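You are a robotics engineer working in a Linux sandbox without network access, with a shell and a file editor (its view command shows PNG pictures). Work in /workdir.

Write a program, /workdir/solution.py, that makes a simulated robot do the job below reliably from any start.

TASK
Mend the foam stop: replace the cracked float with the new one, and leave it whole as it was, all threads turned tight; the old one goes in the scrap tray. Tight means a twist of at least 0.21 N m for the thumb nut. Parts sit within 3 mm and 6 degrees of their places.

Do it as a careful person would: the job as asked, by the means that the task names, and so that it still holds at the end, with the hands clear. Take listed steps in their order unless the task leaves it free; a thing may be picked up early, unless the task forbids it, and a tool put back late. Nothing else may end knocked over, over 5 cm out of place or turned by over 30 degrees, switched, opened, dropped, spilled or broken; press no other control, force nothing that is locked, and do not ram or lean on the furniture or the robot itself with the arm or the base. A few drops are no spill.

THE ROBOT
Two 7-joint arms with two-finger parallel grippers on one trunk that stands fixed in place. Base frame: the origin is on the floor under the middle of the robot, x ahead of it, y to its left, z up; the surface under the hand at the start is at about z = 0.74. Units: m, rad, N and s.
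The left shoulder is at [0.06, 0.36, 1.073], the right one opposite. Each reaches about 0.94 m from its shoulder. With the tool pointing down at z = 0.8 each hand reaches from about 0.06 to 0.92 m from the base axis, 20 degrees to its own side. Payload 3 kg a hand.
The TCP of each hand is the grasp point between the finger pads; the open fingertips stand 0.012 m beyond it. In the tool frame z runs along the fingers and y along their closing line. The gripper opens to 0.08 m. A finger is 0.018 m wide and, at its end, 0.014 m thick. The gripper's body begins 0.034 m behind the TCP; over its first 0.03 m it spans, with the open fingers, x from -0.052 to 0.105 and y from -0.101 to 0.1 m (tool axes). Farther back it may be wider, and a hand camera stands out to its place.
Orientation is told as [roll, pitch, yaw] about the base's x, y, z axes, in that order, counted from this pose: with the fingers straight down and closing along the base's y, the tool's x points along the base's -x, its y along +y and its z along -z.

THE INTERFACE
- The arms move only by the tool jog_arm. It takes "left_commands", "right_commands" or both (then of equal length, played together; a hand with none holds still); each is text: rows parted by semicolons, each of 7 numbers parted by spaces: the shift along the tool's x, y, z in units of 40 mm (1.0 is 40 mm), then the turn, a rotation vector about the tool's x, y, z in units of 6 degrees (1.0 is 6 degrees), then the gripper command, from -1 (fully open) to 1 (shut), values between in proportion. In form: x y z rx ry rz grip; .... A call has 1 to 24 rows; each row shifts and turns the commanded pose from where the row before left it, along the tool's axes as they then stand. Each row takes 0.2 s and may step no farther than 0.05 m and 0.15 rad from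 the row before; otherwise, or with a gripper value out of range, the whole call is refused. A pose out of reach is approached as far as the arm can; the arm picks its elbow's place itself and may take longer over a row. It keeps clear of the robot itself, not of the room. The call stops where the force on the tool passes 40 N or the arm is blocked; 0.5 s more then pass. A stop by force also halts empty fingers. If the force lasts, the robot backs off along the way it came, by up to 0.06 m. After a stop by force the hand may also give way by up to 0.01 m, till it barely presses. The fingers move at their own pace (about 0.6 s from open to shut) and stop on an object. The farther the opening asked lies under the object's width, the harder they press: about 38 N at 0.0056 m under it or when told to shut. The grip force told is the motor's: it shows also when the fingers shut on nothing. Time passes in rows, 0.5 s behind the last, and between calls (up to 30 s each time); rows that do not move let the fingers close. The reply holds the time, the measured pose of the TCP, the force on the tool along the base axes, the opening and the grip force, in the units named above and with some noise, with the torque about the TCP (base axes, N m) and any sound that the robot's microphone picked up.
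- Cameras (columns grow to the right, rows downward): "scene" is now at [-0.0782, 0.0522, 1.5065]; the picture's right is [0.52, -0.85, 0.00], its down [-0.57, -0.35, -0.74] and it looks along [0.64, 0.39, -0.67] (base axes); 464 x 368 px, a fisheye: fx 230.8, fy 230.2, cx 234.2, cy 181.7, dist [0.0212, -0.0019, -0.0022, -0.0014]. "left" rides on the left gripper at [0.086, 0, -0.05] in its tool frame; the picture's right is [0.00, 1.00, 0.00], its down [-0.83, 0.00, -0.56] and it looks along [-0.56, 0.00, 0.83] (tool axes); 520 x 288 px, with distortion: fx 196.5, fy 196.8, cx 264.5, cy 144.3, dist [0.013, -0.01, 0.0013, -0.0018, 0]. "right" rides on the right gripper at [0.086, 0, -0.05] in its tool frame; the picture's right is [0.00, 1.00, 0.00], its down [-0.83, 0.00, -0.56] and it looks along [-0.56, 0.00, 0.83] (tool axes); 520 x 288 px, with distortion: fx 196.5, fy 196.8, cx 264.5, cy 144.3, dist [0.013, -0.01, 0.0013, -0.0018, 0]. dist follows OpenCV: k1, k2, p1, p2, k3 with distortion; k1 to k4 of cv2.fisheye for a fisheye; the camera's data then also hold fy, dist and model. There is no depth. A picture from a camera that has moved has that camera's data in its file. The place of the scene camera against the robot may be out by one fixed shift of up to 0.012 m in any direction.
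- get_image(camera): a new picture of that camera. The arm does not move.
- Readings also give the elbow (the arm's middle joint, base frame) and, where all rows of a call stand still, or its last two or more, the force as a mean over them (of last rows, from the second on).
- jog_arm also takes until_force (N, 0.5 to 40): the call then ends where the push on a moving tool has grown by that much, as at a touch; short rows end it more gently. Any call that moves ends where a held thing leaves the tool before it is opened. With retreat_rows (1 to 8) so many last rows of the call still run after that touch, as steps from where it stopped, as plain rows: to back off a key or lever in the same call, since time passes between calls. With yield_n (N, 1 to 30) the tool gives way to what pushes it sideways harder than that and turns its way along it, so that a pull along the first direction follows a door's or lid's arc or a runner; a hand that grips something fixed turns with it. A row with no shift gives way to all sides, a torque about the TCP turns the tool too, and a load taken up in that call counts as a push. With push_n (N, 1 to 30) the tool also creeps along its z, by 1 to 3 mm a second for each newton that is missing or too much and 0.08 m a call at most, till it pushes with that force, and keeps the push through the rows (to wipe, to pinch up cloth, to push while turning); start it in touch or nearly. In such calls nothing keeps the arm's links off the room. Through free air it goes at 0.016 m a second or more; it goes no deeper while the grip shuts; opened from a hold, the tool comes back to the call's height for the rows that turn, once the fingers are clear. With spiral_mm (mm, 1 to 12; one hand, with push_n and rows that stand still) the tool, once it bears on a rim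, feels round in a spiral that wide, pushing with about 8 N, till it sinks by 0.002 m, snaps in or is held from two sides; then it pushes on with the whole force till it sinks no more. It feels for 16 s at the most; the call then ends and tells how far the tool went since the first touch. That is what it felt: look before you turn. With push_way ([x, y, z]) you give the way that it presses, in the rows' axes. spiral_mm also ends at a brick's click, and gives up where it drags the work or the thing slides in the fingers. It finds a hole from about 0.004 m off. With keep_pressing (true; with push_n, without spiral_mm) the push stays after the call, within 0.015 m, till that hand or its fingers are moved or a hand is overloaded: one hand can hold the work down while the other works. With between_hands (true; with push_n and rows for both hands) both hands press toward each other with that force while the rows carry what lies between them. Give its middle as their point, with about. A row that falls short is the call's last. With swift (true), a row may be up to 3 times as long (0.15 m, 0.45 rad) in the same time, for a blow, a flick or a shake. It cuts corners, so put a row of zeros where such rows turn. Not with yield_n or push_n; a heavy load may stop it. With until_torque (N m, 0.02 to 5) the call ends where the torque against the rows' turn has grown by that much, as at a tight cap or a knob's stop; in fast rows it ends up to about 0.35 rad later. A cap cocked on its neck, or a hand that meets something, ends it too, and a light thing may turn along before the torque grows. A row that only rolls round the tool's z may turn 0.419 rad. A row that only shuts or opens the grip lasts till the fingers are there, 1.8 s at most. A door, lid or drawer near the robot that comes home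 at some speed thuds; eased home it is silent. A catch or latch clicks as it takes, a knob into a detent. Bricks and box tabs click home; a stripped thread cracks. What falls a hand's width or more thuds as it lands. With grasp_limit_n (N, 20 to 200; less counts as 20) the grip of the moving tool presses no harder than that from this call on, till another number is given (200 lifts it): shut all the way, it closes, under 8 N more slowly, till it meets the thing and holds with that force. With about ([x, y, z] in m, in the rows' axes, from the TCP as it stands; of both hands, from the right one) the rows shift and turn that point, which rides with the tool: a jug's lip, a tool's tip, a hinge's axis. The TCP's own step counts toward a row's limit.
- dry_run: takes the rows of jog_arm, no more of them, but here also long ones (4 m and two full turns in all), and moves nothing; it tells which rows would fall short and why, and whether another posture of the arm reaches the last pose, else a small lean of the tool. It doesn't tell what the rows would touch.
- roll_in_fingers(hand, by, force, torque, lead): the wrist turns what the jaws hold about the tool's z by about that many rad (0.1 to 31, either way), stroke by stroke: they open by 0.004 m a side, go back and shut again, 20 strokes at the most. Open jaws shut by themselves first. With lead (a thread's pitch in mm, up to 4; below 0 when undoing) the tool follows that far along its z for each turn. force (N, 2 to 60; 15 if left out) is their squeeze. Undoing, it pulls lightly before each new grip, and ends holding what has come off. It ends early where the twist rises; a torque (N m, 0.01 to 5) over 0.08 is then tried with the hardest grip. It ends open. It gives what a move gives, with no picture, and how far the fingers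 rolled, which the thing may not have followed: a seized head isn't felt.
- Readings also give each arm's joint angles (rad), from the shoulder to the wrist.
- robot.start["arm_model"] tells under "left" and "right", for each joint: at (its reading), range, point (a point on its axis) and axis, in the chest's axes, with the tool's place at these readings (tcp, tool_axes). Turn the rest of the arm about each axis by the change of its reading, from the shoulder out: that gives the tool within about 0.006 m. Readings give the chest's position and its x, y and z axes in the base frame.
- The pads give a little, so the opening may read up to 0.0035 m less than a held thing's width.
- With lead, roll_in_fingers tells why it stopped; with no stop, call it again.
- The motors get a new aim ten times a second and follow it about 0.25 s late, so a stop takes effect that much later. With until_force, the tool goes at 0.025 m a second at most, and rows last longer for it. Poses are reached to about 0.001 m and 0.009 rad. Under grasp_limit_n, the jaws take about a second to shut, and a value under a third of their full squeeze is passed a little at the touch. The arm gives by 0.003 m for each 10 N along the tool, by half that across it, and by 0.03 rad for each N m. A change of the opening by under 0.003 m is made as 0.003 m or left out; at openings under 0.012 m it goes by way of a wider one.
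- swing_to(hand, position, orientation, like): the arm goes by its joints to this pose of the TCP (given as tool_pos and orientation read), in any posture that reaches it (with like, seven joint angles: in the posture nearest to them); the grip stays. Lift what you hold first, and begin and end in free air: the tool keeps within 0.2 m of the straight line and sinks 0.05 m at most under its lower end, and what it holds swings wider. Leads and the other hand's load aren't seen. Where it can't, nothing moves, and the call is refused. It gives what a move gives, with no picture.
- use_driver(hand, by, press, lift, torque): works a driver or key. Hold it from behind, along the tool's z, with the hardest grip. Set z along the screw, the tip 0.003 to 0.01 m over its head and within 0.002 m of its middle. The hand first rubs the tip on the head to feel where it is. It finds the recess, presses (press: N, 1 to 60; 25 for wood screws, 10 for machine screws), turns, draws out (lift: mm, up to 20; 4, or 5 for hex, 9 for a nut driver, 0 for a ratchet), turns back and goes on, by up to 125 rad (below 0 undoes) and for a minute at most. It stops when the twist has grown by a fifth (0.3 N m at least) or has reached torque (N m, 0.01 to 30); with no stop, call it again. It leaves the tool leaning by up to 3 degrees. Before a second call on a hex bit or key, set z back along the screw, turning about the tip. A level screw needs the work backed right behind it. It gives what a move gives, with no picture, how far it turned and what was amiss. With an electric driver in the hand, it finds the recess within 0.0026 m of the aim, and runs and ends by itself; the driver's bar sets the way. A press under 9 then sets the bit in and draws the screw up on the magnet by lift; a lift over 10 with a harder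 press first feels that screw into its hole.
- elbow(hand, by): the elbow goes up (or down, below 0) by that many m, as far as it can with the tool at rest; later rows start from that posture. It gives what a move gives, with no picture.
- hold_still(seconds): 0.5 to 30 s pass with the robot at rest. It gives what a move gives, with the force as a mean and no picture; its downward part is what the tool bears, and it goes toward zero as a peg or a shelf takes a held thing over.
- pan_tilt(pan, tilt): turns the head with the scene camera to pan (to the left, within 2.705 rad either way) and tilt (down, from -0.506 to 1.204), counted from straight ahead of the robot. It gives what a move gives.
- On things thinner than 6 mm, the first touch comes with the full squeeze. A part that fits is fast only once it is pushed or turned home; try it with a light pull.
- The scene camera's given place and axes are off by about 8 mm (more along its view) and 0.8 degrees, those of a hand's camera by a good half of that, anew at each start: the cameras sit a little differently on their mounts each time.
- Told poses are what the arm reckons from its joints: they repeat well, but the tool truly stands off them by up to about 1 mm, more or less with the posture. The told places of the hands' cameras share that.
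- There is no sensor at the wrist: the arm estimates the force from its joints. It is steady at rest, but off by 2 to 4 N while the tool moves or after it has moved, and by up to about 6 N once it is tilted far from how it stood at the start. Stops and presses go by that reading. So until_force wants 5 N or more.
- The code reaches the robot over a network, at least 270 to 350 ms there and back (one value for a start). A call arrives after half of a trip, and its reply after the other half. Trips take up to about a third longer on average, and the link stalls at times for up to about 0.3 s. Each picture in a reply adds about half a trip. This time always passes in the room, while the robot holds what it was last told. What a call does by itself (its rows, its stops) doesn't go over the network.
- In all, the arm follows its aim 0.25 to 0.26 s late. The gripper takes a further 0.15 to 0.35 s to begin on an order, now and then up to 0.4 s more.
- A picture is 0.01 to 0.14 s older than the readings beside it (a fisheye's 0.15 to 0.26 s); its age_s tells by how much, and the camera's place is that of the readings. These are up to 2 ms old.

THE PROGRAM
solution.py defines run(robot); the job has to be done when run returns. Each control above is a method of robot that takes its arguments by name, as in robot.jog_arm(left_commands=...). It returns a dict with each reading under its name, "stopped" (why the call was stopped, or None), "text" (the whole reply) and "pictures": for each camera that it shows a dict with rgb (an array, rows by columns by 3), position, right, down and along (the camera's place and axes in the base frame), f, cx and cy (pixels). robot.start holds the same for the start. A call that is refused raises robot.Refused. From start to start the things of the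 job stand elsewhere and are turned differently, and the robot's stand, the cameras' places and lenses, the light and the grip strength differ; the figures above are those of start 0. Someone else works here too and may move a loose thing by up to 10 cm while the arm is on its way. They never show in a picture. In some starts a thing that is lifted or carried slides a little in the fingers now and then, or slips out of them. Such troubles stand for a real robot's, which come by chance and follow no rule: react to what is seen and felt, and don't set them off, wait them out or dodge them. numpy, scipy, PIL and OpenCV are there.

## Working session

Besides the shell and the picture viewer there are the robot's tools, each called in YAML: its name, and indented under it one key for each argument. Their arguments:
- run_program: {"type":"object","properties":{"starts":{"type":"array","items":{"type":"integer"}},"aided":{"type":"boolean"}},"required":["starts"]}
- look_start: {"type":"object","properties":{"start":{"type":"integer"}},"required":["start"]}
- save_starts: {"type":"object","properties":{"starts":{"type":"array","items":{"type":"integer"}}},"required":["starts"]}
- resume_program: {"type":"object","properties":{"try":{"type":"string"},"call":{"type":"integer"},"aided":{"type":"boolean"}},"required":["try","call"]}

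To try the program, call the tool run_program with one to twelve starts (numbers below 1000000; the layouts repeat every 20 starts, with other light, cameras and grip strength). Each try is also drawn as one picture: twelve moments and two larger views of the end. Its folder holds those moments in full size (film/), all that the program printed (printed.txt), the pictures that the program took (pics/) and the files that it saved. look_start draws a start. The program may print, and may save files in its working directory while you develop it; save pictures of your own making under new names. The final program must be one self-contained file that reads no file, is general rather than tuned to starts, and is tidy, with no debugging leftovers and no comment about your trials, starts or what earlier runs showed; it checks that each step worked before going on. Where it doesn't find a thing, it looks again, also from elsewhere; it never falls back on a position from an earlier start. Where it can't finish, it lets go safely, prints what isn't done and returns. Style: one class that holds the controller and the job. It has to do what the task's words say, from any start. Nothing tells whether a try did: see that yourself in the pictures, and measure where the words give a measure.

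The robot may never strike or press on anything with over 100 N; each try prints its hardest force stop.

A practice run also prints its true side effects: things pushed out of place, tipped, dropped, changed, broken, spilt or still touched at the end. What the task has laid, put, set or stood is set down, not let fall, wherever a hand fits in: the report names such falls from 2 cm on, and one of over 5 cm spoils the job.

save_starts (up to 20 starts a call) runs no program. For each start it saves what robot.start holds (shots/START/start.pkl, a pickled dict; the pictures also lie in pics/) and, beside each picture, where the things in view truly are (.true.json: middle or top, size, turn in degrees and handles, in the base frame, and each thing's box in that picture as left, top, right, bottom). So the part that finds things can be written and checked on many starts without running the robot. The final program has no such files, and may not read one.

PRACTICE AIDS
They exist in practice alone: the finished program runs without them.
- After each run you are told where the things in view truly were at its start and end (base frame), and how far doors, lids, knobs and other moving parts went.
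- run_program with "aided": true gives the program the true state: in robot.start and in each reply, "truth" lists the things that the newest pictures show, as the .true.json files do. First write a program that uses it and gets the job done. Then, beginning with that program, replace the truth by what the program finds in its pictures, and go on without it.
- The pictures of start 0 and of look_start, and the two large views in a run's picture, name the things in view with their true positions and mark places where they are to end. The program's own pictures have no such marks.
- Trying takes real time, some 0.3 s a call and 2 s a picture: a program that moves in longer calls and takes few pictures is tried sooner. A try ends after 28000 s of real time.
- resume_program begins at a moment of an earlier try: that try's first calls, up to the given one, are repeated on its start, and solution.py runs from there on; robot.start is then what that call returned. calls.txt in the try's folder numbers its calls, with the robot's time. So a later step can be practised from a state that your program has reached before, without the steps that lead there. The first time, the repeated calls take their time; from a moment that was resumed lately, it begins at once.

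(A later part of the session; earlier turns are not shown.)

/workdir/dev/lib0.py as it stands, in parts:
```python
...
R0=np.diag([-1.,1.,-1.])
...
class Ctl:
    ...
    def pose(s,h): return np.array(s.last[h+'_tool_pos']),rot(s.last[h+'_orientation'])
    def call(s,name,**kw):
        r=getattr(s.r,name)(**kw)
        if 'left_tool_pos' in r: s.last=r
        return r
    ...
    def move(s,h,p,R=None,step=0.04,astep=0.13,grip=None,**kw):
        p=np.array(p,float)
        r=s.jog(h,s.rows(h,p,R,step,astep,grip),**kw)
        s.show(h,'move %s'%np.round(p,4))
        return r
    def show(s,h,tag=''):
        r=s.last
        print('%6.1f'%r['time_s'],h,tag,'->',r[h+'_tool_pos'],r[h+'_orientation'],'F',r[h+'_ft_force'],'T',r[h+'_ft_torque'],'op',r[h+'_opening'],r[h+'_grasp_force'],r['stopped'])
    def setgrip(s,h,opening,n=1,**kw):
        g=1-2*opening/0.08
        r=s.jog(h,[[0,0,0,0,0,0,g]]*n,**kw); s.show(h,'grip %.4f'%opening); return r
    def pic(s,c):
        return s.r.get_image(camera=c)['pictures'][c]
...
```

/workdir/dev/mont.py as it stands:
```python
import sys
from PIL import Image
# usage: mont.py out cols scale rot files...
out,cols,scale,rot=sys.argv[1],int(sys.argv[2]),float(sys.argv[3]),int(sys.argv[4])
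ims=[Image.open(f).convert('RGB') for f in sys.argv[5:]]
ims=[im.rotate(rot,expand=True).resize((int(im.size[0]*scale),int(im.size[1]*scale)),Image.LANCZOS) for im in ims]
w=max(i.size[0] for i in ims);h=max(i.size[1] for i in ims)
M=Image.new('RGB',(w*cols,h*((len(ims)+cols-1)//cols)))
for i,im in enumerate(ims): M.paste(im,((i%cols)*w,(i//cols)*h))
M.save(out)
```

run_program:
  starts: [4]
  aided: true

```text
start 4: the program ran to its end; ended at 117 s after 21 calls; force stops 0; side effects: none; picture: runs/004_start4/film.png
truly, at the start (base frame, m): new float middle [0.406, 0.124, 0.759], turned 107.0 degrees; sight tube middle [0.525, 0.1, 0.825], turned -90.0 degrees; chamber head middle [0.525, 0.1, 0.87], turned -90.0 degrees; thumb nut middle [0.525, 0.1, 0.893], turned -90.0 degrees; cracked float middle [0.525, 0.1, 0.812], turned -90.0 degrees; fob scrap top [0.636, -0.088, 0.744], turned -102.0 degrees; scrap tray middle [0.636, -0.088, 0.754], turned -102.0 degrees; leaflet middle [0.789, 0.335, 0.873], turned -69.0 degrees
truly, at the end (base frame, m): new float middle [0.406, 0.124, 0.759], turned 107.0 degrees; sight tube middle [0.525, 0.1, 0.825], turned -90.0 degrees; chamber head middle [0.525, 0.1, 0.87], turned -90.0 degrees; thumb nut middle [0.525, 0.1, 0.897], turned -10.0 degrees; cracked float middle [0.525, 0.1, 0.812], turned -90.0 degrees; fob scrap top [0.636, -0.088, 0.744], turned -102.0 degrees; scrap tray middle [0.636, -0.088, 0.754], turned -102.0 degrees; leaflet middle [0.789, 0.335, 0.873], turned -69.0 degrees
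3]
left_mean force: [0.52, 0.26, 1.24]
left_ft_torque: [0.3, 0.15, -0.27]
left_opening: 0.0799
left_grasp_force: 0.1
left_joint angles: [0.578, -0.016, -0.55, 2.435, 0.927, 0.944, -2.189]
left_elbow: [0.138, 0.3601, 1.39]
right_tool_pos: [0.5247, 0.1, 0.8985]
right_orientation: [-0.003, 0.003, 3.142]
right_ft_force: [-1.2, -2.3, -1.4]
right_mean force: [-1.25, -2.33, -1.38]
right_ft_torque: [0.25, -0.14, -0.07]
right_opening: 0.05
right_grasp_force: 0.1
right_joint angles: [0.133, 0.668, 0.742, 1.778, -0.559, 0.913, -2.023]
right_elbow: [0.2938, -0.273, 1.283]
chest position: [0.0, -0.0001, 1.073]
chest axes: [[1.0, 0.0, 0.0], [0.0, 1.0, 0.0], [0.0, 0.0, 1.0]]
head pan, tilt: [0.578, 1.049]
fingers rolled: -6.283
strokes: 3
     new float [0.406, 0.124, 0.759] 107.0 0 [0.74, 0.778]
     sight tube [0.525, 0.1, 0.825] -90.0 0 [0.785, 0.865]
     chamber head [0.525, 0.1, 0.87] -90.0 0 [0.857, 0.883]
     thumb nut [0.525, 0.1, 0.894] -91.0 0 [0.884, 0.904]
     cracked float [0.525, 0.1, 0.812] -90.0 0 [0.793, 0.831]
     fob scrap None -102.0 None None
     scrap tray [0.636, -0.088, 0.754] -102.0 0 [0.74, 0.768]
     leaflet [0.789, 0.335, 0.873] -69.0 0 [0.74, 1.005]
time_s: 115.4
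left_tool_pos: [0.5257, 0.2533, 0.9658]
left_orientation: [-0.002, -0.712, -1.564]
left_ft_force: [1.6, 0.8, 2.4]
left_mean force: [1.76, 0.82, 2.36]
left_ft_torque: [0.24, 0.23, -0.3]
left_opening: 0.0799
left_grasp_force: 0.0
left_joint angles: [0.578, -0.016, -0.548, 2.435, 0.927, 0.944, -2.189]
left_elbow: [0.138, 0.3601, 1.39]
right_tool_pos: [0.5245, 0.1, 0.9026]
right_orientation: [-0.016, 0.0, -1.742]
right_ft_force: [-1.0, -1.1, 0.3]
right_mean force: [-0.99, -1.06, 0.23]
right_ft_torque: [0.0, -0.24, -0.13]
right_opening: 0.0492
right_grasp_force: 0.1
right_joint angles: [0.002, 0.764, 0.918, 1.752, -0.695, 1.0, -3.355]
right_elbow: [0.3149, -0.294, 1.2662]
chest position: [0.0, -0.0001, 1.073]
chest axes: [[1.0, 0.0, 0.0], [0.0, 1.0, 0.0], [0.0, 0.0, 1.0]]
head pan, tilt: [0.578, 1.049]
fingers rolled: -13.963
strokes: 5
     new float [0.406, 0.124, 0.759] 107.0 0 [0.74, 0.778]
     sight tube [0.525, 0.1, 0.825] -90.0 0 [0.785, 0.865]
     chamber head [0.525, 0.1, 0.87] -90.0 0 [0.857, 0.883]
     thumb nut [0.525, 0.1, 0.897] -10.0 0 [0.887, 0.907]
     cracked float [0.525, 0.1, 0.812] -90.0 0 [0.793, 0.831]
     fob scrap None -102.0 None None
     scrap tray [0.636, -0.088, 0.754] -102.0 0 [0.74, 0.768]
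     leaflet [0.789, 0.335, 0.873] -69.0 0 [0.74, 1.005]
```

```bash
cd /workdir; cat runs/004_start4/calls.txt | cut -c1-150; grep -v -E "^(chest|head pan|left_|right_elbow)" runs/004_start4/printed.txt | tail -n +2| cut -c1-220 | head -44; python3 dev/mont.py pics/a.png 2 1.8 180 $(ls runs/004_start4/pics/*.png | grep -v 000_)
```

```text
1 1.5 s jog_arm
2 5.1 s jog_arm
3 5.5 s get_image
4 9.2 s jog_arm
5 9.5 s get_image
6 13.1 s jog_arm
7 15.0 s jog_arm
8 16.5 s jog_arm
9 16.8 s get_image
10 19.1 s jog_arm
11 19.4 s get_image
12 21.2 s jog_arm
13 22.8 s jog_arm
14 23.1 s get_image
15 23.7 s get_image
16 25.8 s jog_arm
17 50.9 s roll_in_fingers
18 51.2 s get_image
19 115.4 s roll_in_fingers
20 115.8 s get_image
21 116.3 s get_image
   1.5 right move [ 0.5 -0.1  1. ] -> [0.4999, -0.1002, 0.9998] [-0.002, 0.0, 0.0] F [-0.9, -1.1, -1.2] T [0.1, -0.14, -0.07] op 0.0799 0.1 None
   5.1 left move [0.48   0.1357 1.1039] -> [0.4801, 0.1354, 1.1043] [0.004, -0.888, -1.578] F [-1.2, -0.9, 0.1] T [0.38, 0.08, -0.18] op 0.0799 0.2 None
   9.2 right move [ 0.5 -0.1  1. ] -> [0.4999, -0.1001, 1.0] [0.0, -0.003, 1.573] F [-1.9, -2.4, -0.1] T [0.18, -0.03, -0.11] op 0.0799 0.1 None
  13.1 right move [ 0.5 -0.1  1. ] -> [0.4999, -0.1001, 1.0002] [0.002, -0.004, -0.005] F [-0.7, -1.1, -1.5] T [0.1, -0.12, -0.13] op 0.0799 0.0 None
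  15.0 left move [0.525  0.3034 1.0658] -> [0.5249, 0.3037, 1.0656] [-0.004, -0.712, -1.573] F [0.3, -1.3, 1.1] T [0.35, 0.14, -0.23] op 0.0799 0.1 None
  16.5 left move [0.525  0.2534 0.9658] -> [0.5255, 0.2533, 0.9666] [0.0, -0.714, -1.566] F [-0.9, -0.6, 2.9] T [0.53, 0.11, -0.06] op 0.0799 0.1 None
  19.1 right move [0.525 0.1   0.96 ] -> [0.5259, 0.0992, 0.9593] [-0.003, 0.002, -0.003] F [-1.2, -1.6, -0.3] T [0.09, -0.15, 0.02] op 0.0799 0.0 None
  21.2 right move [0.525 0.1   0.93 ] -> [0.5245, 0.1001, 0.9302] [-0.002, 0.002, -0.003] F [-0.5, -0.1, -0.5] T [0.11, -0.05, -0.07] op 0.0522 0.0 None
  22.8 right move [0.525 0.1   0.897] -> [0.5246, 0.1008, 0.8967] [0.0, -0.002, 0.004] F [-0.4, -1.4, 0.4] T [0.09, -0.03, 0.03] op 0.0522 0.0 None
  25.8 right grip 0.0000 -> [0.5247, 0.1, 0.8967] [0.0, -0.002, 0.004] F [-0.5, 0.4, -0.2] T [0.05, -0.12, 0.02] op 0.0322 27.5 None
time_s: 25.8
right_tool_pos: [0.5247, 0.1, 0.8967]
right_orientation: [0.0, -0.002, 0.004]
right_ft_force: [-0.5, 0.4, -0.2]
right_mean force: [-1.09, -1.36, 0.29]
right_ft_torque: [0.05, -0.12, 0.02]
right_opening: 0.0322
right_grasp_force: 27.5
right_joint angles: [0.56, 0.536, 0.244, 1.799, -0.169, 0.826, 0.883]
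right joints allow a turn about the tool's z of: [1.745, -4.887]
time_s: 50.9
right_tool_pos: [0.5247, 0.1, 0.8985]
right_orientation: [-0.003, 0.003, 3.142]
right_ft_force: [-1.2, -2.3, -1.4]
right_mean force: [-1.25, -2.33, -1.38]
right_ft_torque: [0.25, -0.14, -0.07]
right_opening: 0.05
right_grasp_force: 0.1
right_joint angles: [0.133, 0.668, 0.742, 1.778, -0.559, 0.913, -2.023]
fingers rolled: -6.283
strokes: 3
     new float [0.406, 0.124, 0.759] 107.0 0 [0.74, 0.778]
     sight tube [0.525, 0.1, 0.825] -90.0 0 [0.785, 0.865]
     chamber head [0.525, 0.1, 0.87] -90.0 0 [0.857, 0.883]
     thumb nut [0.525, 0.1, 0.894] -91.0 0 [0.884, 0.904]
     cracked float [0.525, 0.1, 0.812] -90.0 0 [0.793, 0.831]
     fob scrap None -102.0 None None
     scrap tray [0.636, -0.088, 0.754] -102.0 0 [0.74, 0.768]
     leaflet [0.789, 0.335, 0.873] -69.0 0 [0.74, 1.005]
time_s: 115.4
right_tool_pos: [0.5245, 0.1, 0.9026]
right_orientation: [-0.016, 0.0, -1.742]
right_ft_force: [-1.0, -1.1, 0.3]
right_mean force: [-0.99, -1.06, 0.23]
```

View /workdir/pics/a.png

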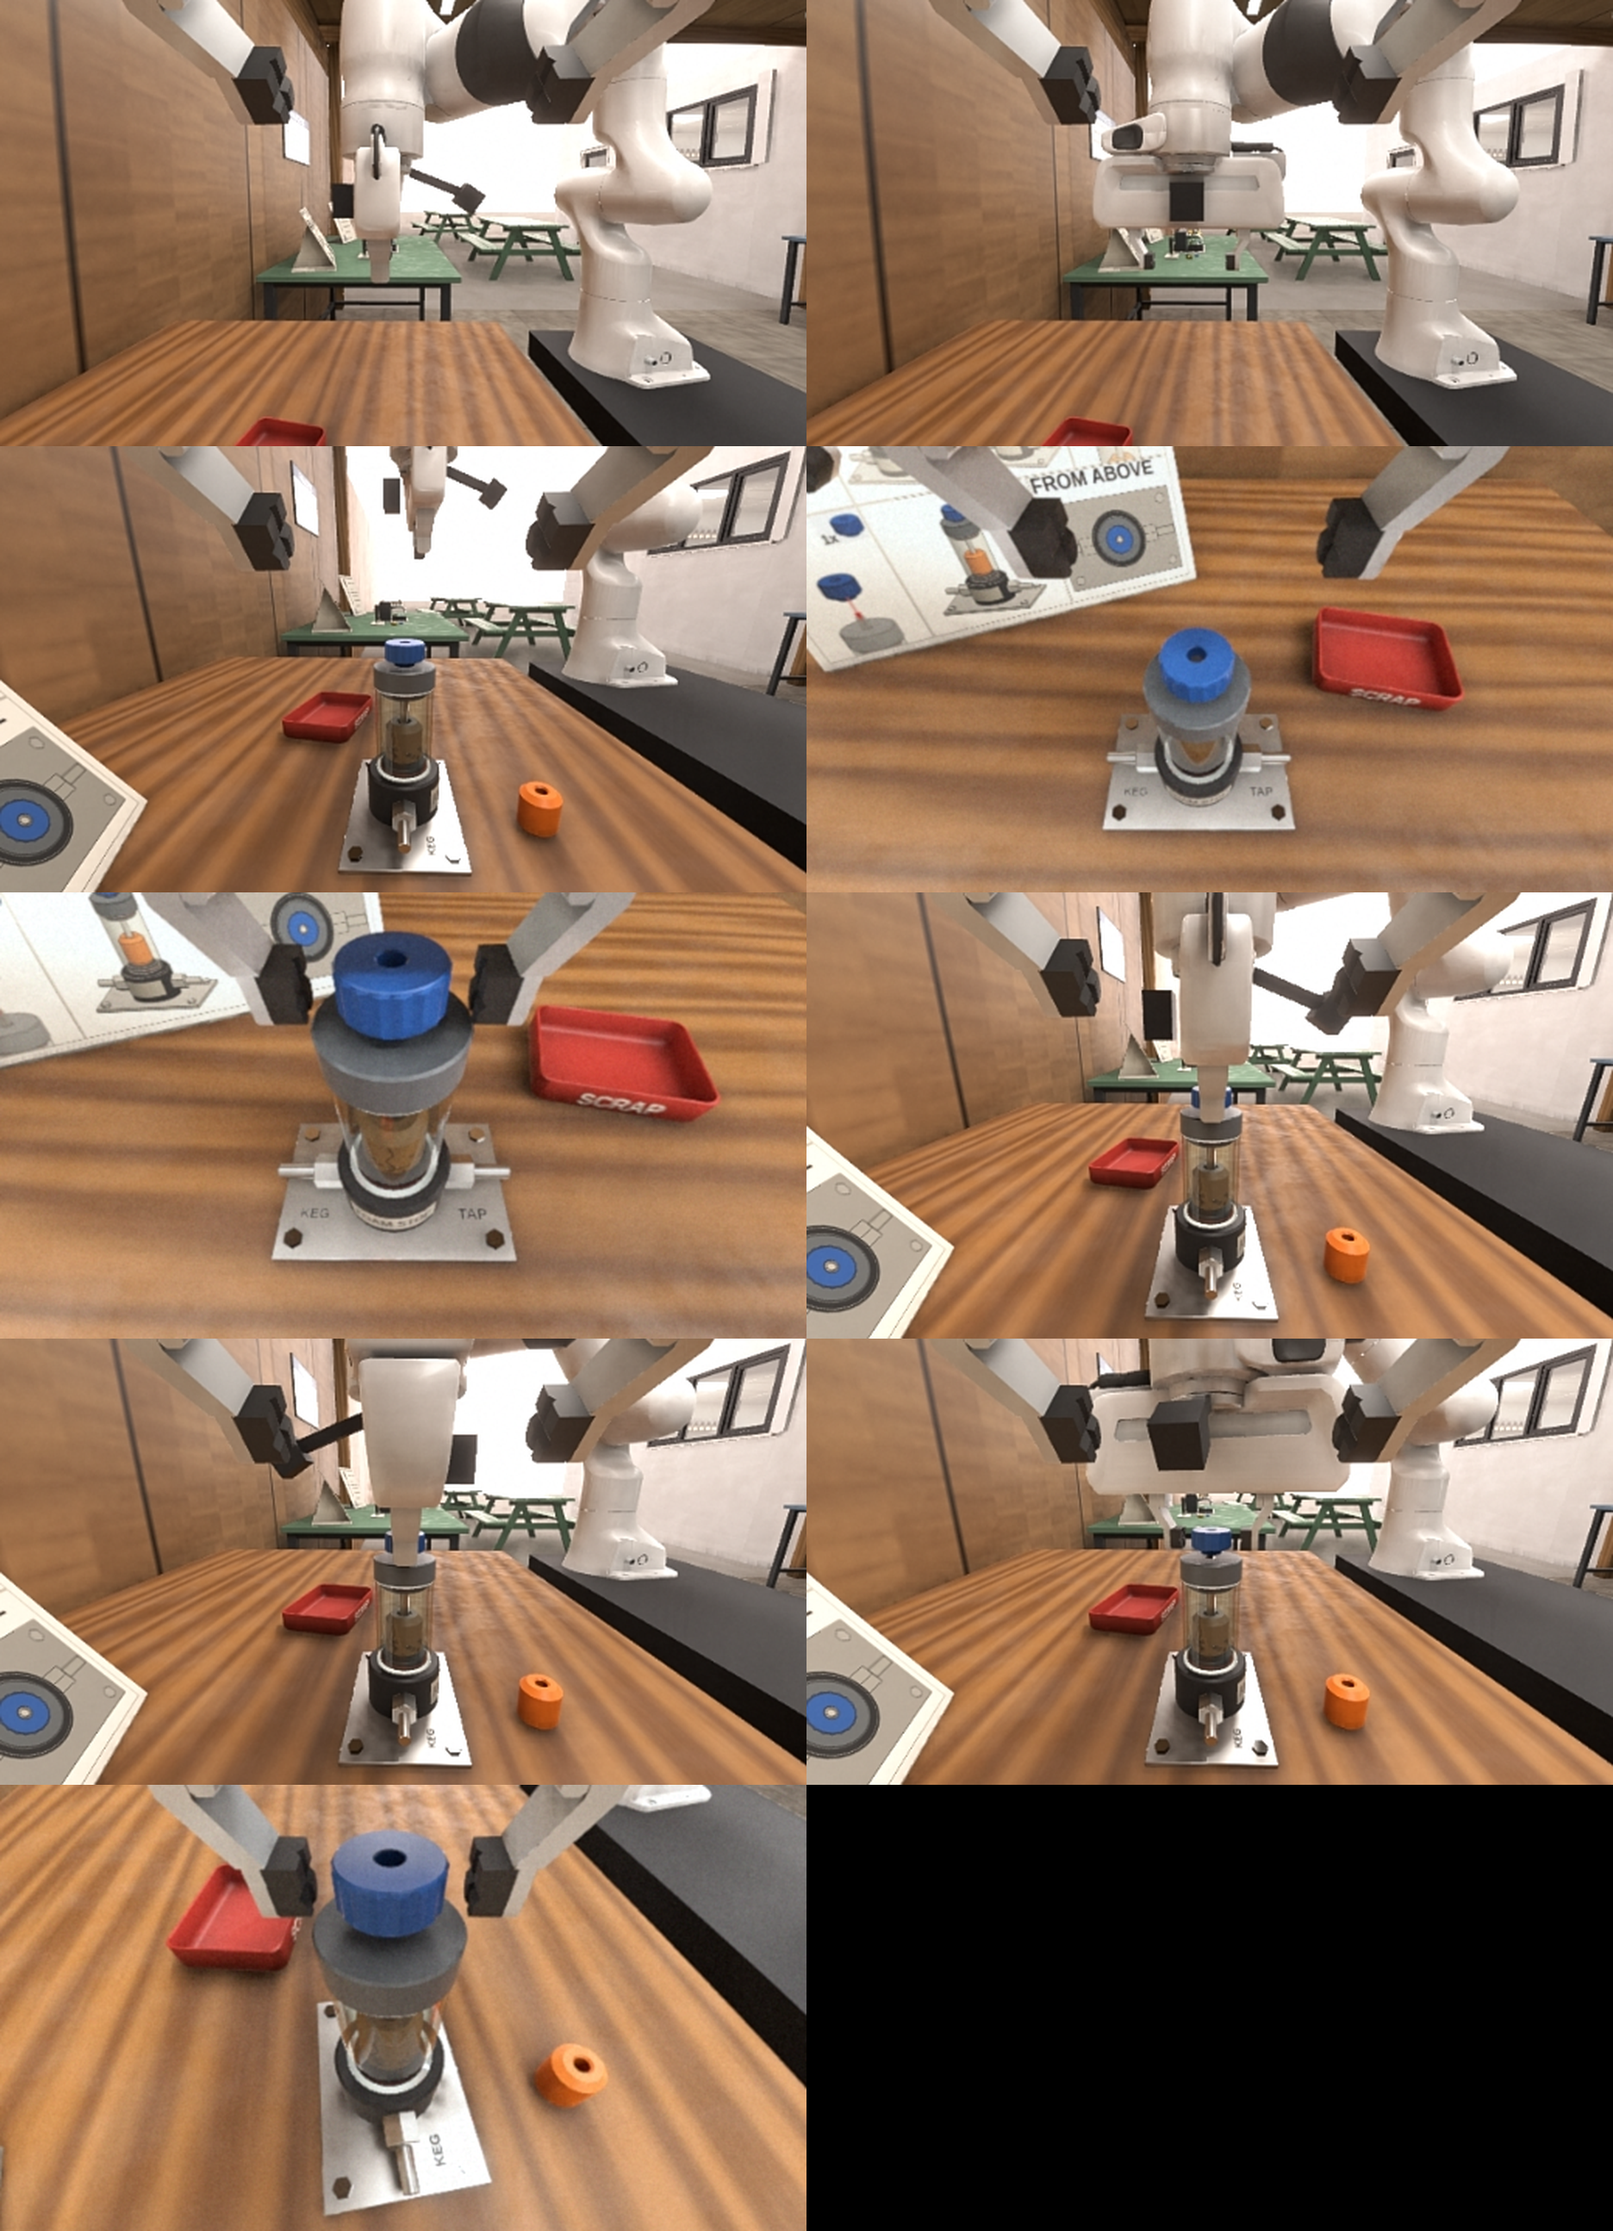

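```bash
cd /workdir; cat >> dev/lib0.py <<'EOF'
def tr(r,names=None):
    T=r.get('truth',[])
    if isinstance(T,dict): T=T.get('things',[])
    for t in T:
        if (names is None and t['name'] not in('fob scrap','leaflet','scrap tray')) or (names and t['name'] in names): print('    ',t['name'],t.get('centre'),t.get('yaw'),t.get('tilt'),t.get('foot_top_z'))
def extra(r):
    return [l for l in r['text'].split('\n') if not l.startswith(('left_','right_','chest','head pan','time_s','left joints','right joints'))]
EOF
cat > dev/e3.py <<'EOF'
def run(robot):
    c=Ctl(robot); c.grip['right']=-0.25
    for i in range(5):
        r=c.call('roll_in_fingers',hand='right',by=-31,force=15,lead=-1.25)
        c.show('right','roll'); print(extra(r))
        r2=robot.get_image(camera='left'); tr(r2,['thumb nut'])
        if r['right_opening']<0.036: break
    c.grip['right']=1
    p,R=c.pose('right')
    c.move('right',p+[0,0,0.03],R,step=0.005)
    r2=robot.get_image(camera='left'); tr(r2,['thumb nut'])
    c.pic('right')
EOF
cat dev/lib0.py dev/e3.py > solution.py
```

```text
(no output)
```

resume_program:
  try: "runs/004_start4"
  call: 21
  aided: true

```text
start 4: the program ran to its end; ended at 220 s after 7 calls; force stops 0; side effects: fob knob is still touched; picture: runs/005_start4/film.png
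truly, at the start (base frame, m): new float middle [0.406, 0.124, 0.759], turned 107.0 degrees; sight tube middle [0.525, 0.1, 0.825], turned -90.0 degrees; chamber head middle [0.525, 0.1, 0.87], turned -90.0 degrees; thumb nut middle [0.525, 0.1, 0.893], turned -90.0 degrees; cracked float middle [0.525, 0.1, 0.812], turned -90.0 degrees; fob scrap top [0.636, -0.088, 0.744], turned -102.0 degrees; scrap tray middle [0.636, -0.088, 0.754], turned -102.0 degrees; leaflet middle [0.789, 0.335, 0.873], turned -69.0 degrees
truly, at the end (base frame, m): new float middle [0.406, 0.124, 0.759], turned 107.0 degrees; sight tube middle [0.525, 0.1, 0.825], turned -90.0 degrees; chamber head middle [0.525, 0.1, 0.87], turned -90.0 degrees; thumb nut middle [0.525, 0.101, 0.936], turned -10.0 degrees; cracked float middle [0.525, 0.1, 0.812], turned -90.0 degrees; fob scrap top [0.636, -0.088, 0.744], turned -102.0 degrees; scrap tray middle [0.636, -0.088, 0.754], turned -102.0 degrees; leaflet middle [0.789, 0.335, 0.873], turned -69.0 degrees
 181.7 right roll -> [0.5247, 0.1002, 0.907] [-0.009, -0.002, -1.726] F [-0.9, -1.3, -0.6] T [-0.04, -0.13, 0.03] op 0.05 0.0 None
['fingers rolled: -12.566', 'strokes: 5']
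     thumb nut [0.525, 0.1, 0.899] -10.0 0 [0.889, 0.909]
 216.2 right roll -> [0.5241, 0.0997, 0.9139] [0.002, -0.004, -1.721] F [-0.7, -2.7, 0.4] T [0.16, -0.13, -0.14] op 0.0322 20.8 it has come off its thread and is still held
['fingers rolled: -6.283', 'strokes: 3', 'stopped: it has come off its thread and is still held']
     thumb nut [0.524, 0.1, 0.906] -10.0 1 [0.896, 0.916]
 219.1 right move [0.5241 0.0997 0.9439] -> [0.524, 0.0998, 0.9446] [0.002, -0.004, -1.721] F [-0.6, -0.6, -1.8] T [0.03, -0.06, -0.13] op 0.0318 27.4 None
     thumb nut [0.525, 0.101, 0.936] -10.0 1 [0.926, 0.946]
```

```bash
cd /workdir; cat >> dev/lib0.py <<'EOF'
def tilt_R(phi,th):
    z=np.array([np.sin(th)*np.cos(phi),np.sin(th)*np.sin(phi),-np.cos(th)])
    x=np.array([np.cos(th)*np.cos(phi),np.cos(th)*np.sin(phi),np.sin(th)])
    return np.column_stack([x,np.cross(z,x),z])
def G(op): return 1-2*op/0.08
EOF
cat > dev/e4.py <<'EOF'
def run(robot):
    c=Ctl(robot); c.grip['right']=1
    h='right'; A=np.array([0.5247,0.1,0]); Z=np.array([0,0,1.])
    def obs(names=None):
        tr(robot.get_image(camera='left'),names)
    def putdown(xy,z,op):
        xy=np.array(list(xy)+[0])
        c.move(h,xy+Z*0.97,R0); c.move(h,xy+Z*(z+0.008),R0); 
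        c.move(h,xy+Z*(z-0.006),R0,step=0.002,until_force=6)
        c.setgrip(h,op)
        p,_=c.pose(h)
        c.move(h,p+Z*0.06,R0); tr(robot.get_image(camera='right'))
        c.move(h,xy+Z*0.97,R0,grip=-1)
    c.move(h,A+Z*0.97,R0)
    c.pic('right'); c.pic('left')
    putdown([0.42,-0.02],0.758,0.05)
    c.move(h,A+Z*0.95,R0); c.pic('right')
    c.move(h,A+Z*0.878,R0,step=0.02)
    c.setgrip(h,0,grasp_limit_n=40); c.pic('right')
    for i in range(6):
        c.move(h,A+Z*(0.880+0.002*i),R0)
    obs()
    c.move(h,A+Z*0.94,R0,step=0.01); c.pic('right'); obs()
    c.move(h,A+Z*0.97,R0)
    putdown([0.42,-0.12],0.761,0.08)
    c.move(h,A+Z*0.95,R0); c.pic('right'); c.pic('left')
    c.move(h,A+Z*0.88,R0,step=0.02)
    c.move(h,A+Z*0.855,R0,step=0.002,until_force=6)
    p,_=c.pose(h)
    z0=max(p[2]+0.002,0.857)
    c.move(h,A+Z*z0,R0)
    c.setgrip(h,0,grasp_limit_n=40); c.pic('right')
    for i in range(6):
        c.move(h,A+Z*(z0+0.002+0.002*i),R0)
    obs()
    c.move(h,A+Z*0.995,R0,step=0.01); c.pic('right'); obs()
    xy=np.array([0.42,-0.22,0])
    c.move(h,xy+Z*0.995,R0)
    putdown([0.42,-0.22],z0-0.045,0.08)
    c.move(h,A+Z*0.95,R0); c.pic('right'); c.pic('left')
EOF
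cat dev/lib0.py dev/e4.py > solution.py
```

```text
(no output)
```

resume_program:
  try: "runs/005_start4"
  call: 7
  aided: true

```text
start 4: the program ran to its end; ended at 95 s after 62 calls; force stops 10, the hardest at 47 N; side effects: none; picture: runs/006_start4/film.png
truly, at the start (base frame, m): new float middle [0.406, 0.124, 0.759], turned 107.0 degrees; sight tube middle [0.525, 0.1, 0.825], turned -90.0 degrees; chamber head middle [0.525, 0.1, 0.87], turned -90.0 degrees; thumb nut middle [0.525, 0.1, 0.893], turned -90.0 degrees; cracked float middle [0.525, 0.1, 0.812], turned -90.0 degrees; fob scrap top [0.636, -0.088, 0.744], turned -102.0 degrees; scrap tray middle [0.636, -0.088, 0.754], turned -102.0 degrees; leaflet middle [0.789, 0.335, 0.873], turned -69.0 degrees
truly, at the end (base frame, m): new float middle [0.406, 0.124, 0.759], turned 107.0 degrees; sight tube middle [0.525, 0.1, 0.825], turned -90.0 degrees; chamber head middle [0.525, 0.1, 0.87], turned -90.0 degrees; thumb nut middle [0.525, 0.1, 0.893], turned -90.0 degrees; cracked float middle [0.525, 0.1, 0.812], turned -90.0 degrees; fob scrap top [0.636, -0.088, 0.744], turned -102.0 degrees; scrap tray middle [0.636, -0.088, 0.754], turned -102.0 degrees; leaflet middle [0.789, 0.335, 0.873], turned -69.0 degrees
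gs are from after the stop); the commanded pose is now the measured one
     new float [0.406, 0.124, 0.759] 107.0 0 [0.74, 0.778]
     sight tube [0.525, 0.1, 0.825] -90.0 0 [0.785, 0.865]
     chamber head [0.525, 0.1, 0.87] -90.0 0 [0.857, 0.883]
     thumb nut [0.525, 0.1, 0.893] -90.0 0 [0.883, 0.903]
     cracked float [0.525, 0.1, 0.812] -90.0 0 [0.793, 0.831]
  79.3 right move [ 0.42  -0.22   0.995] -> [0.5237, 0.0994, 0.8726] [-0.005, 0.005, -0.009] F [4.1, 2.4, -6.1] T [0.0, 0.15, -0.03] op 0.0536 35.2 stopped in row 2 (right hand): the force on the tool passed its limit at 40 N (the readings are from after the stop); the commanded pose is now the measured one
  80.5 right move [ 0.42 -0.22  0.97] -> [0.5238, 0.0995, 0.8726] [-0.007, 0.004, -0.009] F [1.4, 2.1, -4.4] T [0.19, -0.26, -0.02] op 0.0536 34.8 stopped in row 2 (right hand): the force on the tool passed its limit at 40 N (the readings are from after the stop); the commanded pose is now the measured one
  81.8 right move [ 0.42   -0.22    0.8334] -> [0.5236, 0.0994, 0.8726] [-0.005, 0.0, -0.009] F [3.3, 2.0, -3.0] T [0.01, 0.09, -0.01] op 0.0536 34.9 stopped in row 2 (right hand): the force on the tool passed its limit at 42 N (the readings are from after the stop); the commanded pose is now the measured one
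  83.2 right move [ 0.42   -0.22    0.8194] -> [0.5238, 0.0996, 0.8726] [-0.007, 0.001, -0.009] F [0.3, -0.1, -0.4] T [0.01, 0.07, -0.04] op 0.0536 35.0 stopped in row 3 (right hand): the force on the tool changed by as much as was asked; the commanded pose now lies on the row's line, as far along as the tool got
  84.7 right grip 0.0800 -> [0.5237, 0.0995, 0.8725] [-0.002, -0.005, -0.009] F [-0.2, -1.2, 0.3] T [0.15, 0.06, 0.01] op 0.0795 0.1 None
  86.0 right move [0.5237 0.0995 0.9325] -> [0.5238, 0.0993, 0.9325] [0.002, 0.004, 0.0] F [0.2, -0.4, -0.9] T [0.06, 0.14, -0.08] op 0.0795 0.1 None
     new float [0.406, 0.124, 0.759] 107.0 0 [0.74, 0.778]
     sight tube [0.525, 0.1, 0.825] -90.0 0 [0.785, 0.865]
     chamber head [0.525, 0.1, 0.87] -90.0 0 [0.857, 0.883]
     thumb nut [0.525, 0.1, 0.893] -90.0 0 [0.883, 0.903]
     cracked float [0.525, 0.1, 0.812] -90.0 0 [0.793, 0.831]
  89.9 right move [ 0.42 -0.22  0.97] -> [0.4216, -0.2196, 0.9706] [0.0, -0.005, 0.001] F [-0.7, -1.4, 0.5] T [0.11, -0.01, -0.06] op 0.0795 0.1 None
  93.3 right move [0.5247 0.1    0.95  ] -> [0.5241, 0.0989, 0.9492] [0.002, 0.004, 0.0] F [-1.7, 0.6, 0.6] T [-0.12, -0.17, -0.08] op 0.0795 0.0 None
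```

```bash
cat /workdir/runs/005_start4/calls.txt | tail
```

```text
19 115.4 s roll_in_fingers
20 115.8 s get_image
21 116.3 s get_image
22 181.7 s roll_in_fingers
23 182.0 s get_image
24 216.2 s roll_in_fingers
25 216.6 s get_image
26 219.1 s jog_arm
27 219.4 s get_image
28 219.9 s get_image
```

```bash
cd /workdir; python3 - <<'EOF'
s=open('dev/lib0.py').read()
s=s.replace("""        print('%6.1f'%r['time_s'],h,tag,'->',r[h+'_tool_pos'],r[h+'_orientation'],'F',r[h+'_ft_force'],'T',r[h+'_ft_torque'],'op',r[h+'_opening'],r[h+'_grasp_force'],r['stopped'])""",
"""        f=lambda v,k:' '.join(k%x for x in v)
        print('%.0f'%r['time_s'],h[0],tag,'>',f(r[h+'_tool_pos'],'%.4f'),'|',f(r[h+'_orientation'],'%.3f'),'F',f(r[h+'_ft_force'],'%.1f'),'T',f(r[h+'_ft_torque'],'%.2f'),'op',r[h+'_opening'],r[h+'_grasp_force'],(r['stopped'] or '')[:90])""")
s=s.replace("'move %s'%np.round(p,4)","'z%.4f'%p[2]")
s=s.replace("print('    ',t['name'],t.get('centre'),t.get('yaw'),t.get('tilt'),t.get('foot_top_z'))","print('    ',t['name'],t.get('centre'),t.get('tilt'))")
open('dev/lib0.py','w').write(s)
EOF
cat dev/lib0.py dev/e4.py > solution.py; echo "    print('\n'*1500)" >> solution.py
```

```text
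(no output)
```

resume_program:
  try: "runs/005_start4"
  call: 28
  aided: true

```text
start 4: the program ran to its end; ended at 369 s after 77 calls; force stops 0; side effects: none; picture: runs/007_start4/film.png
truly, at the start (base frame, m): new float middle [0.406, 0.124, 0.759], turned 107.0 degrees; sight tube middle [0.525, 0.1, 0.825], turned -90.0 degrees; chamber head middle [0.525, 0.1, 0.87], turned -90.0 degrees; thumb nut middle [0.525, 0.1, 0.893], turned -90.0 degrees; cracked float middle [0.525, 0.1, 0.812], turned -90.0 degrees; fob scrap top [0.636, -0.088, 0.744], turned -102.0 degrees; scrap tray middle [0.636, -0.088, 0.754], turned -102.0 degrees; leaflet middle [0.789, 0.335, 0.873], turned -69.0 degrees
truly, at the end (base frame, m): new float middle [0.406, 0.124, 0.759], turned 107.0 degrees; sight tube middle [0.525, 0.1, 0.825], turned -90.0 degrees; chamber head middle [0.525, 0.1, 0.87], turned -90.0 degrees; thumb nut middle [0.526, -0.01, 0.75], turned 18.0 degrees; cracked float middle [0.525, 0.1, 0.812], turned -90.0 degrees; fob scrap top [0.636, -0.088, 0.744], turned -102.0 degrees; scrap tray middle [0.636, -0.088, 0.754], turned -102.0 degrees; leaflet middle [0.789, 0.335, 0.873], turned -69.0 degrees
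0.3 T -0.07 -0.06 -0.09 op 0.0 27.4 
336 r z0.9700 > 0.5270 -0.0229 0.8574 | 0.265 -0.129 -1.070 F -0.7 -1.0 -0.3 T -0.07 -0.04 -0.10 op 0.0 26.9 
337 r z0.8224 > 0.5270 -0.0229 0.8575 | 0.265 -0.129 -1.070 F -0.7 -1.0 -0.3 T -0.08 -0.05 -0.10 op 0.0 27.0 
361 r z0.8084 > 0.4811 -0.0791 0.8544 | 0.373 -0.199 -0.819 F 1.1 -0.2 0.8 T -0.10 0.10 0.06 op 0.0 27.6 
363 r grip 0.0800 > 0.4812 -0.0793 0.8545 | 0.373 -0.201 -0.819 F 1.0 -0.5 0.1 T -0.07 0.06 0.06 op 0.0795 0.0 
365 r z0.9145 > 0.4812 -0.0793 0.8545 | 0.373 -0.201 -0.819 F 1.0 -0.5 0.2 T -0.09 0.07 0.08 op 0.0795 0.2 
     new float [0.406, 0.124, 0.759] 0
     sight tube [0.525, 0.1, 0.825] 0
     chamber head [0.525, 0.1, 0.87] 0
     thumb nut [0.526, -0.01, 0.75] 0
     cracked float [0.525, 0.1, 0.812] 0
366 r z0.9700 > 0.4802 -0.0800 0.8555 | 0.373 -0.201 -0.819 F 0.5 -0.4 -1.2 T -0.02 -0.03 0.00 op 0.0795 0.0 
367 r z0.9500 > 0.4807 -0.0783 0.8554 | 0.373 -0.201 -0.819 F -0.1 -0.5 -1.2 T -0.07 -0.16 0.02 op 0.0795 0.1
```

```bash
cd /workdir; grep -v '^$' runs/007_start4/printed.txt | grep -v -E "new float|cracked"; ls runs/007_start4/pics/*.png
```

```text
222 r z0.9700 > 0.5240 0.0993 0.9516 | 0.000 -0.004 -1.199 F -1.1 -0.9 -0.7 T 0.01 -0.12 -0.04 op 0.0318 27.5 
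224 r z0.9700 > 0.5238 0.0995 0.9517 | 0.000 -0.003 -1.189 F -0.8 -1.3 -0.8 T 0.10 -0.07 -0.02 op 0.0318 28.0 
225 r z0.7660 > 0.5238 0.0995 0.9517 | 0.000 -0.003 -1.189 F -0.7 -1.3 -0.9 T 0.10 -0.07 -0.01 op 0.0318 27.1 
256 r z0.7520 > 0.5274 -0.0106 0.8443 | 0.012 -0.023 -1.222 F 0.3 0.1 -0.4 T -0.07 0.00 -0.14 op 0.0318 27.2 
258 r grip 0.0500 > 0.5274 -0.0106 0.8443 | 0.019 -0.028 -1.213 F -0.2 0.4 0.0 T -0.15 -0.05 -0.12 op 0.05 0.1 
259 r z0.9043 > 0.5273 -0.0106 0.8443 | 0.019 -0.028 -1.213 F -0.1 0.4 -0.1 T -0.14 -0.02 -0.12 op 0.05 0.1 
     sight tube [0.525, 0.1, 0.825] 0
     chamber head [0.525, 0.1, 0.87] 0
     thumb nut [0.526, -0.01, 0.75] 0
261 r z0.9700 > 0.5273 -0.0106 0.8443 | 0.019 -0.028 -1.213 F -0.1 0.3 -0.1 T -0.14 -0.02 -0.12 op 0.0799 0.0 
262 r z0.9500 > 0.5273 -0.0106 0.8443 | 0.019 -0.028 -1.213 F -0.1 0.3 0.0 T -0.15 -0.02 -0.11 op 0.0799 0.0 
263 r z0.8780 > 0.5273 -0.0106 0.8443 | 0.019 -0.028 -1.213 F -0.1 0.2 0.0 T -0.14 -0.01 -0.12 op 0.0799 0.2 
265 r grip 0.0000 > 0.5273 -0.0106 0.8443 | 0.019 -0.028 -1.213 F -0.1 0.2 0.0 T -0.13 -0.02 -0.11 op 0.0 24.3 
267 r z0.8800 > 0.5273 -0.0106 0.8443 | 0.019 -0.028 -1.213 F -0.1 0.3 -0.1 T -0.14 -0.03 -0.12 op 0.0 24.0 
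268 r z0.8820 > 0.5273 -0.0106 0.8443 | 0.019 -0.028 -1.213 F -0.1 0.3 -0.1 T -0.15 -0.02 -0.13 op 0.0 24.0 
269 r z0.8840 > 0.5273 -0.0106 0.8443 | 0.019 -0.028 -1.213 F -0.1 0.2 0.0 T -0.13 -0.02 -0.13 op 0.0 24.3 
270 r z0.8860 > 0.5273 -0.0106 0.8443 | 0.019 -0.028 -1.213 F -0.2 0.2 0.0 T -0.14 -0.02 -0.10 op 0.0 23.8 
271 r z0.8880 > 0.5273 -0.0106 0.8443 | 0.019 -0.028 -1.213 F -0.2 0.2 -0.1 T -0.14 -0.02 -0.12 op 0.0 24.1 
272 r z0.8900 > 0.5273 -0.0106 0.8443 | 0.019 -0.028 -1.213 F -0.2 0.2 0.0 T -0.14 -0.02 -0.13 op 0.0 24.0 
     sight tube [0.525, 0.1, 0.825] 0
     chamber head [0.525, 0.1, 0.87] 0
     thumb nut [0.526, -0.01, 0.75] 0
274 r z0.9400 > 0.5273 -0.0106 0.8443 | 0.019 -0.028 -1.213 F -0.2 0.3 0.0 T -0.14 -0.03 -0.11 op 0.0 24.1 
     sight tube [0.525, 0.1, 0.825] 0
     chamber head [0.525, 0.1, 0.87] 0
     thumb nut [0.526, -0.01, 0.75] 0
276 r z0.9700 > 0.5273 -0.0106 0.8443 | 0.019 -0.028 -1.213 F -0.1 0.2 0.0 T -0.14 -0.03 -0.13 op 0.0 23.7 
277 r z0.9700 > 0.5273 -0.0106 0.8443 | 0.019 -0.028 -1.213 F -0.1 0.3 0.0 T -0.14 0.00 -0.13 op 0.0 24.1 
278 r z0.7690 > 0.5273 -0.0106 0.8443 | 0.019 -0.028 -1.213 F -0.1 0.3 0.0 T -0.14 -0.02 -0.12 op 0.0 23.5 
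298 r z0.7550 > 0.5065 -0.0477 0.8350 | 0.148 -0.082 -1.115 F -0.5 -0.8 0.5 T 0.13 0.05 0.00 op 0.0 23.8 
299 r grip 0.0800 > 0.5065 -0.0483 0.8350 | 0.155 -0.089 -1.117 F 0.4 -0.8 -1.7 T 0.08 0.14 -0.10 op 0.0799 0.0 
301 r z0.8950 > 0.5065 -0.0483 0.8350 | 0.155 -0.089 -1.117 F 0.4 -0.9 -1.7 T 0.09 0.15 -0.10 op 0.0799 0.0 
     sight tube [0.525, 0.1, 0.825] 0
     chamber head [0.525, 0.1, 0.87] 0
     thumb nut [0.526, -0.01, 0.75] 0
302 r z0.9700 > 0.5065 -0.0483 0.8350 | 0.155 -0.089 -1.117 F 0.4 -0.8 -1.7 T 0.08 0.15 -0.09 op 0.0799 0.1 
303 r z0.9500 > 0.5065 -0.0483 0.8350 | 0.155 -0.089 -1.117 F 0.4 -0.8 -1.7 T 0.08 0.13 -0.09 op 0.0799 0.1 
305 r z0.8800 > 0.5065 -0.0483 0.8350 | 0.155 -0.089 -1.117 F 0.5 -0.8 -1.7 T 0.08 0.16 -0.10 op 0.0799 0.0 
322 r z0.8550 > 0.5269 -0.0230 0.8574 | 0.258 -0.131 -1.068 F -0.4 -0.4 -0.7 T -0.10 -0.08 -0.05 op 0.0799 0.1 
323 r z0.8594 > 0.5269 -0.0230 0.8574 | 0.258 -0.131 -1.068 F -0.4 -0.4 -0.7 T -0.11 -0.09 -0.05 op 0.0799 0.2 
324 r grip 0.0000 > 0.5270 -0.0228 0.8575 | 0.265 -0.129 -1.070 F -0.8 -1.1 -0.3 T -0.07 -0.06 -0.08 op 0.0 27.5 
326 r z0.8614 > 0.5270 -0.0229 0.8575 | 0.265 -0.129 -1.070 F -0.8 -1.1 -0.4 T -0.07 -0.06 -0.10 op 0.0 27.1 
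327 r z0.8634 > 0.5270 -0.0229 0.8574 | 0.265 -0.129 -1.070 F -0.8 -1.1 -0.3 T -0.06 -0.06 -0.09 op 0.0 27.8 
328 r z0.8654 > 0.5270 -0.0229 0.8575 | 0.265 -0.129 -1.070 F -0.8 -1.1 -0.3 T -0.07 -0.06 -0.10 op 0.0 27.0 
329 r z0.8674 > 0.5270 -0.0229 0.8575 | 0.265 -0.129 -1.070 F -0.7 -1.1 -0.3 T -0.06 -0.05 -0.09 op 0.0 26.8 
330 r z0.8694 > 0.5270 -0.0229 0.8575 | 0.265 -0.129 -1.070 F -0.7 -1.1 -0.3 T -0.08 -0.05 -0.09 op 0.0 26.7 
331 r z0.8714 > 0.5270 -0.0229 0.8575 | 0.265 -0.129 -1.070 F -0.7 -1.0 -0.3 T -0.08 -0.06 -0.10 op 0.0 27.1 
     sight tube [0.525, 0.1, 0.825] 0
     chamber head [0.525, 0.1, 0.87] 0
     thumb nut [0.526, -0.01, 0.75] 0
333 r z0.9950 > 0.5270 -0.0229 0.8574 | 0.265 -0.129 -1.070 F -0.7 -1.0 -0.3 T -0.08 -0.04 -0.09 op 0.0 27.8 
     sight tube [0.525, 0.1, 0.825] 0
     chamber head [0.525, 0.1, 0.87] 0
     thumb nut [0.526, -0.01, 0.75] 0
335 r z0.9950 > 0.5270 -0.0229 0.8575 | 0.265 -0.129 -1.070 F -0.7 -1.0 -0.3 T -0.07 -0.06 -0.09 op 0.0 27.4 
336 r z0.9700 > 0.5270 -0.0229 0.8574 | 0.265 -0.129 -1.070 F -0.7 -1.0 -0.3 T -0.07 -0.04 -0.10 op 0.0 26.9 
337 r z0.8224 > 0.5270 -0.0229 0.8575 | 0.265 -0.129 -1.070 F -0.7 -1.0 -0.3 T -0.08 -0.05 -0.10 op 0.0 27.0 
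361 r z0.8084 > 0.4811 -0.0791 0.8544 | 0.373 -0.199 -0.819 F 1.1 -0.2 0.8 T -0.10 0.10 0.06 op 0.0 27.6 
363 r grip 0.0800 > 0.4812 -0.0793 0.8545 | 0.373 -0.201 -0.819 F 1.0 -0.5 0.1 T -0.07 0.06 0.06 op 0.0795 0.0 
365 r z0.9145 > 0.4812 -0.0793 0.8545 | 0.373 -0.201 -0.819 F 1.0 -0.5 0.2 T -0.09 0.07 0.08 op 0.0795 0.2 
     sight tube [0.525, 0.1, 0.825] 0
     chamber head [0.525, 0.1, 0.87] 0
     thumb nut [0.526, -0.01, 0.75] 0
366 r z0.9700 > 0.4802 -0.0800 0.8555 | 0.373 -0.201 -0.819 F 0.5 -0.4 -1.2 T -0.02 -0.03 0.00 op 0.0795 0.0 
367 r z0.9500 > 0.4807 -0.0783 0.8554 | 0.373 -0.201 -0.819 F -0.1 -0.5 -1.2 T -0.07 -0.16 0.02 op 0.0795 0.1 
runs/007_start4/pics/039_right.png
runs/007_start4/pics/041_right.png
runs/007_start4/pics/042_left.png
runs/007_start4/pics/055_right.png
runs/007_start4/pics/059_right.png
runs/007_start4/pics/062_right.png
runs/007_start4/pics/069_left.png
runs/007_start4/pics/071_right.png
runs/007_start4/pics/072_left.png
runs/007_start4/pics/084_right.png
runs/007_start4/pics/087_right.png
runs/007_start4/pics/088_left.png
runs/007_start4/pics/097_right.png
runs/007_start4/pics/105_left.png
runs/007_start4/pics/107_right.png
runs/007_start4/pics/108_left.png
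runs/007_start4/pics/120_right.png
runs/007_start4/pics/124_right.png
runs/007_start4/pics/125_left.png
```

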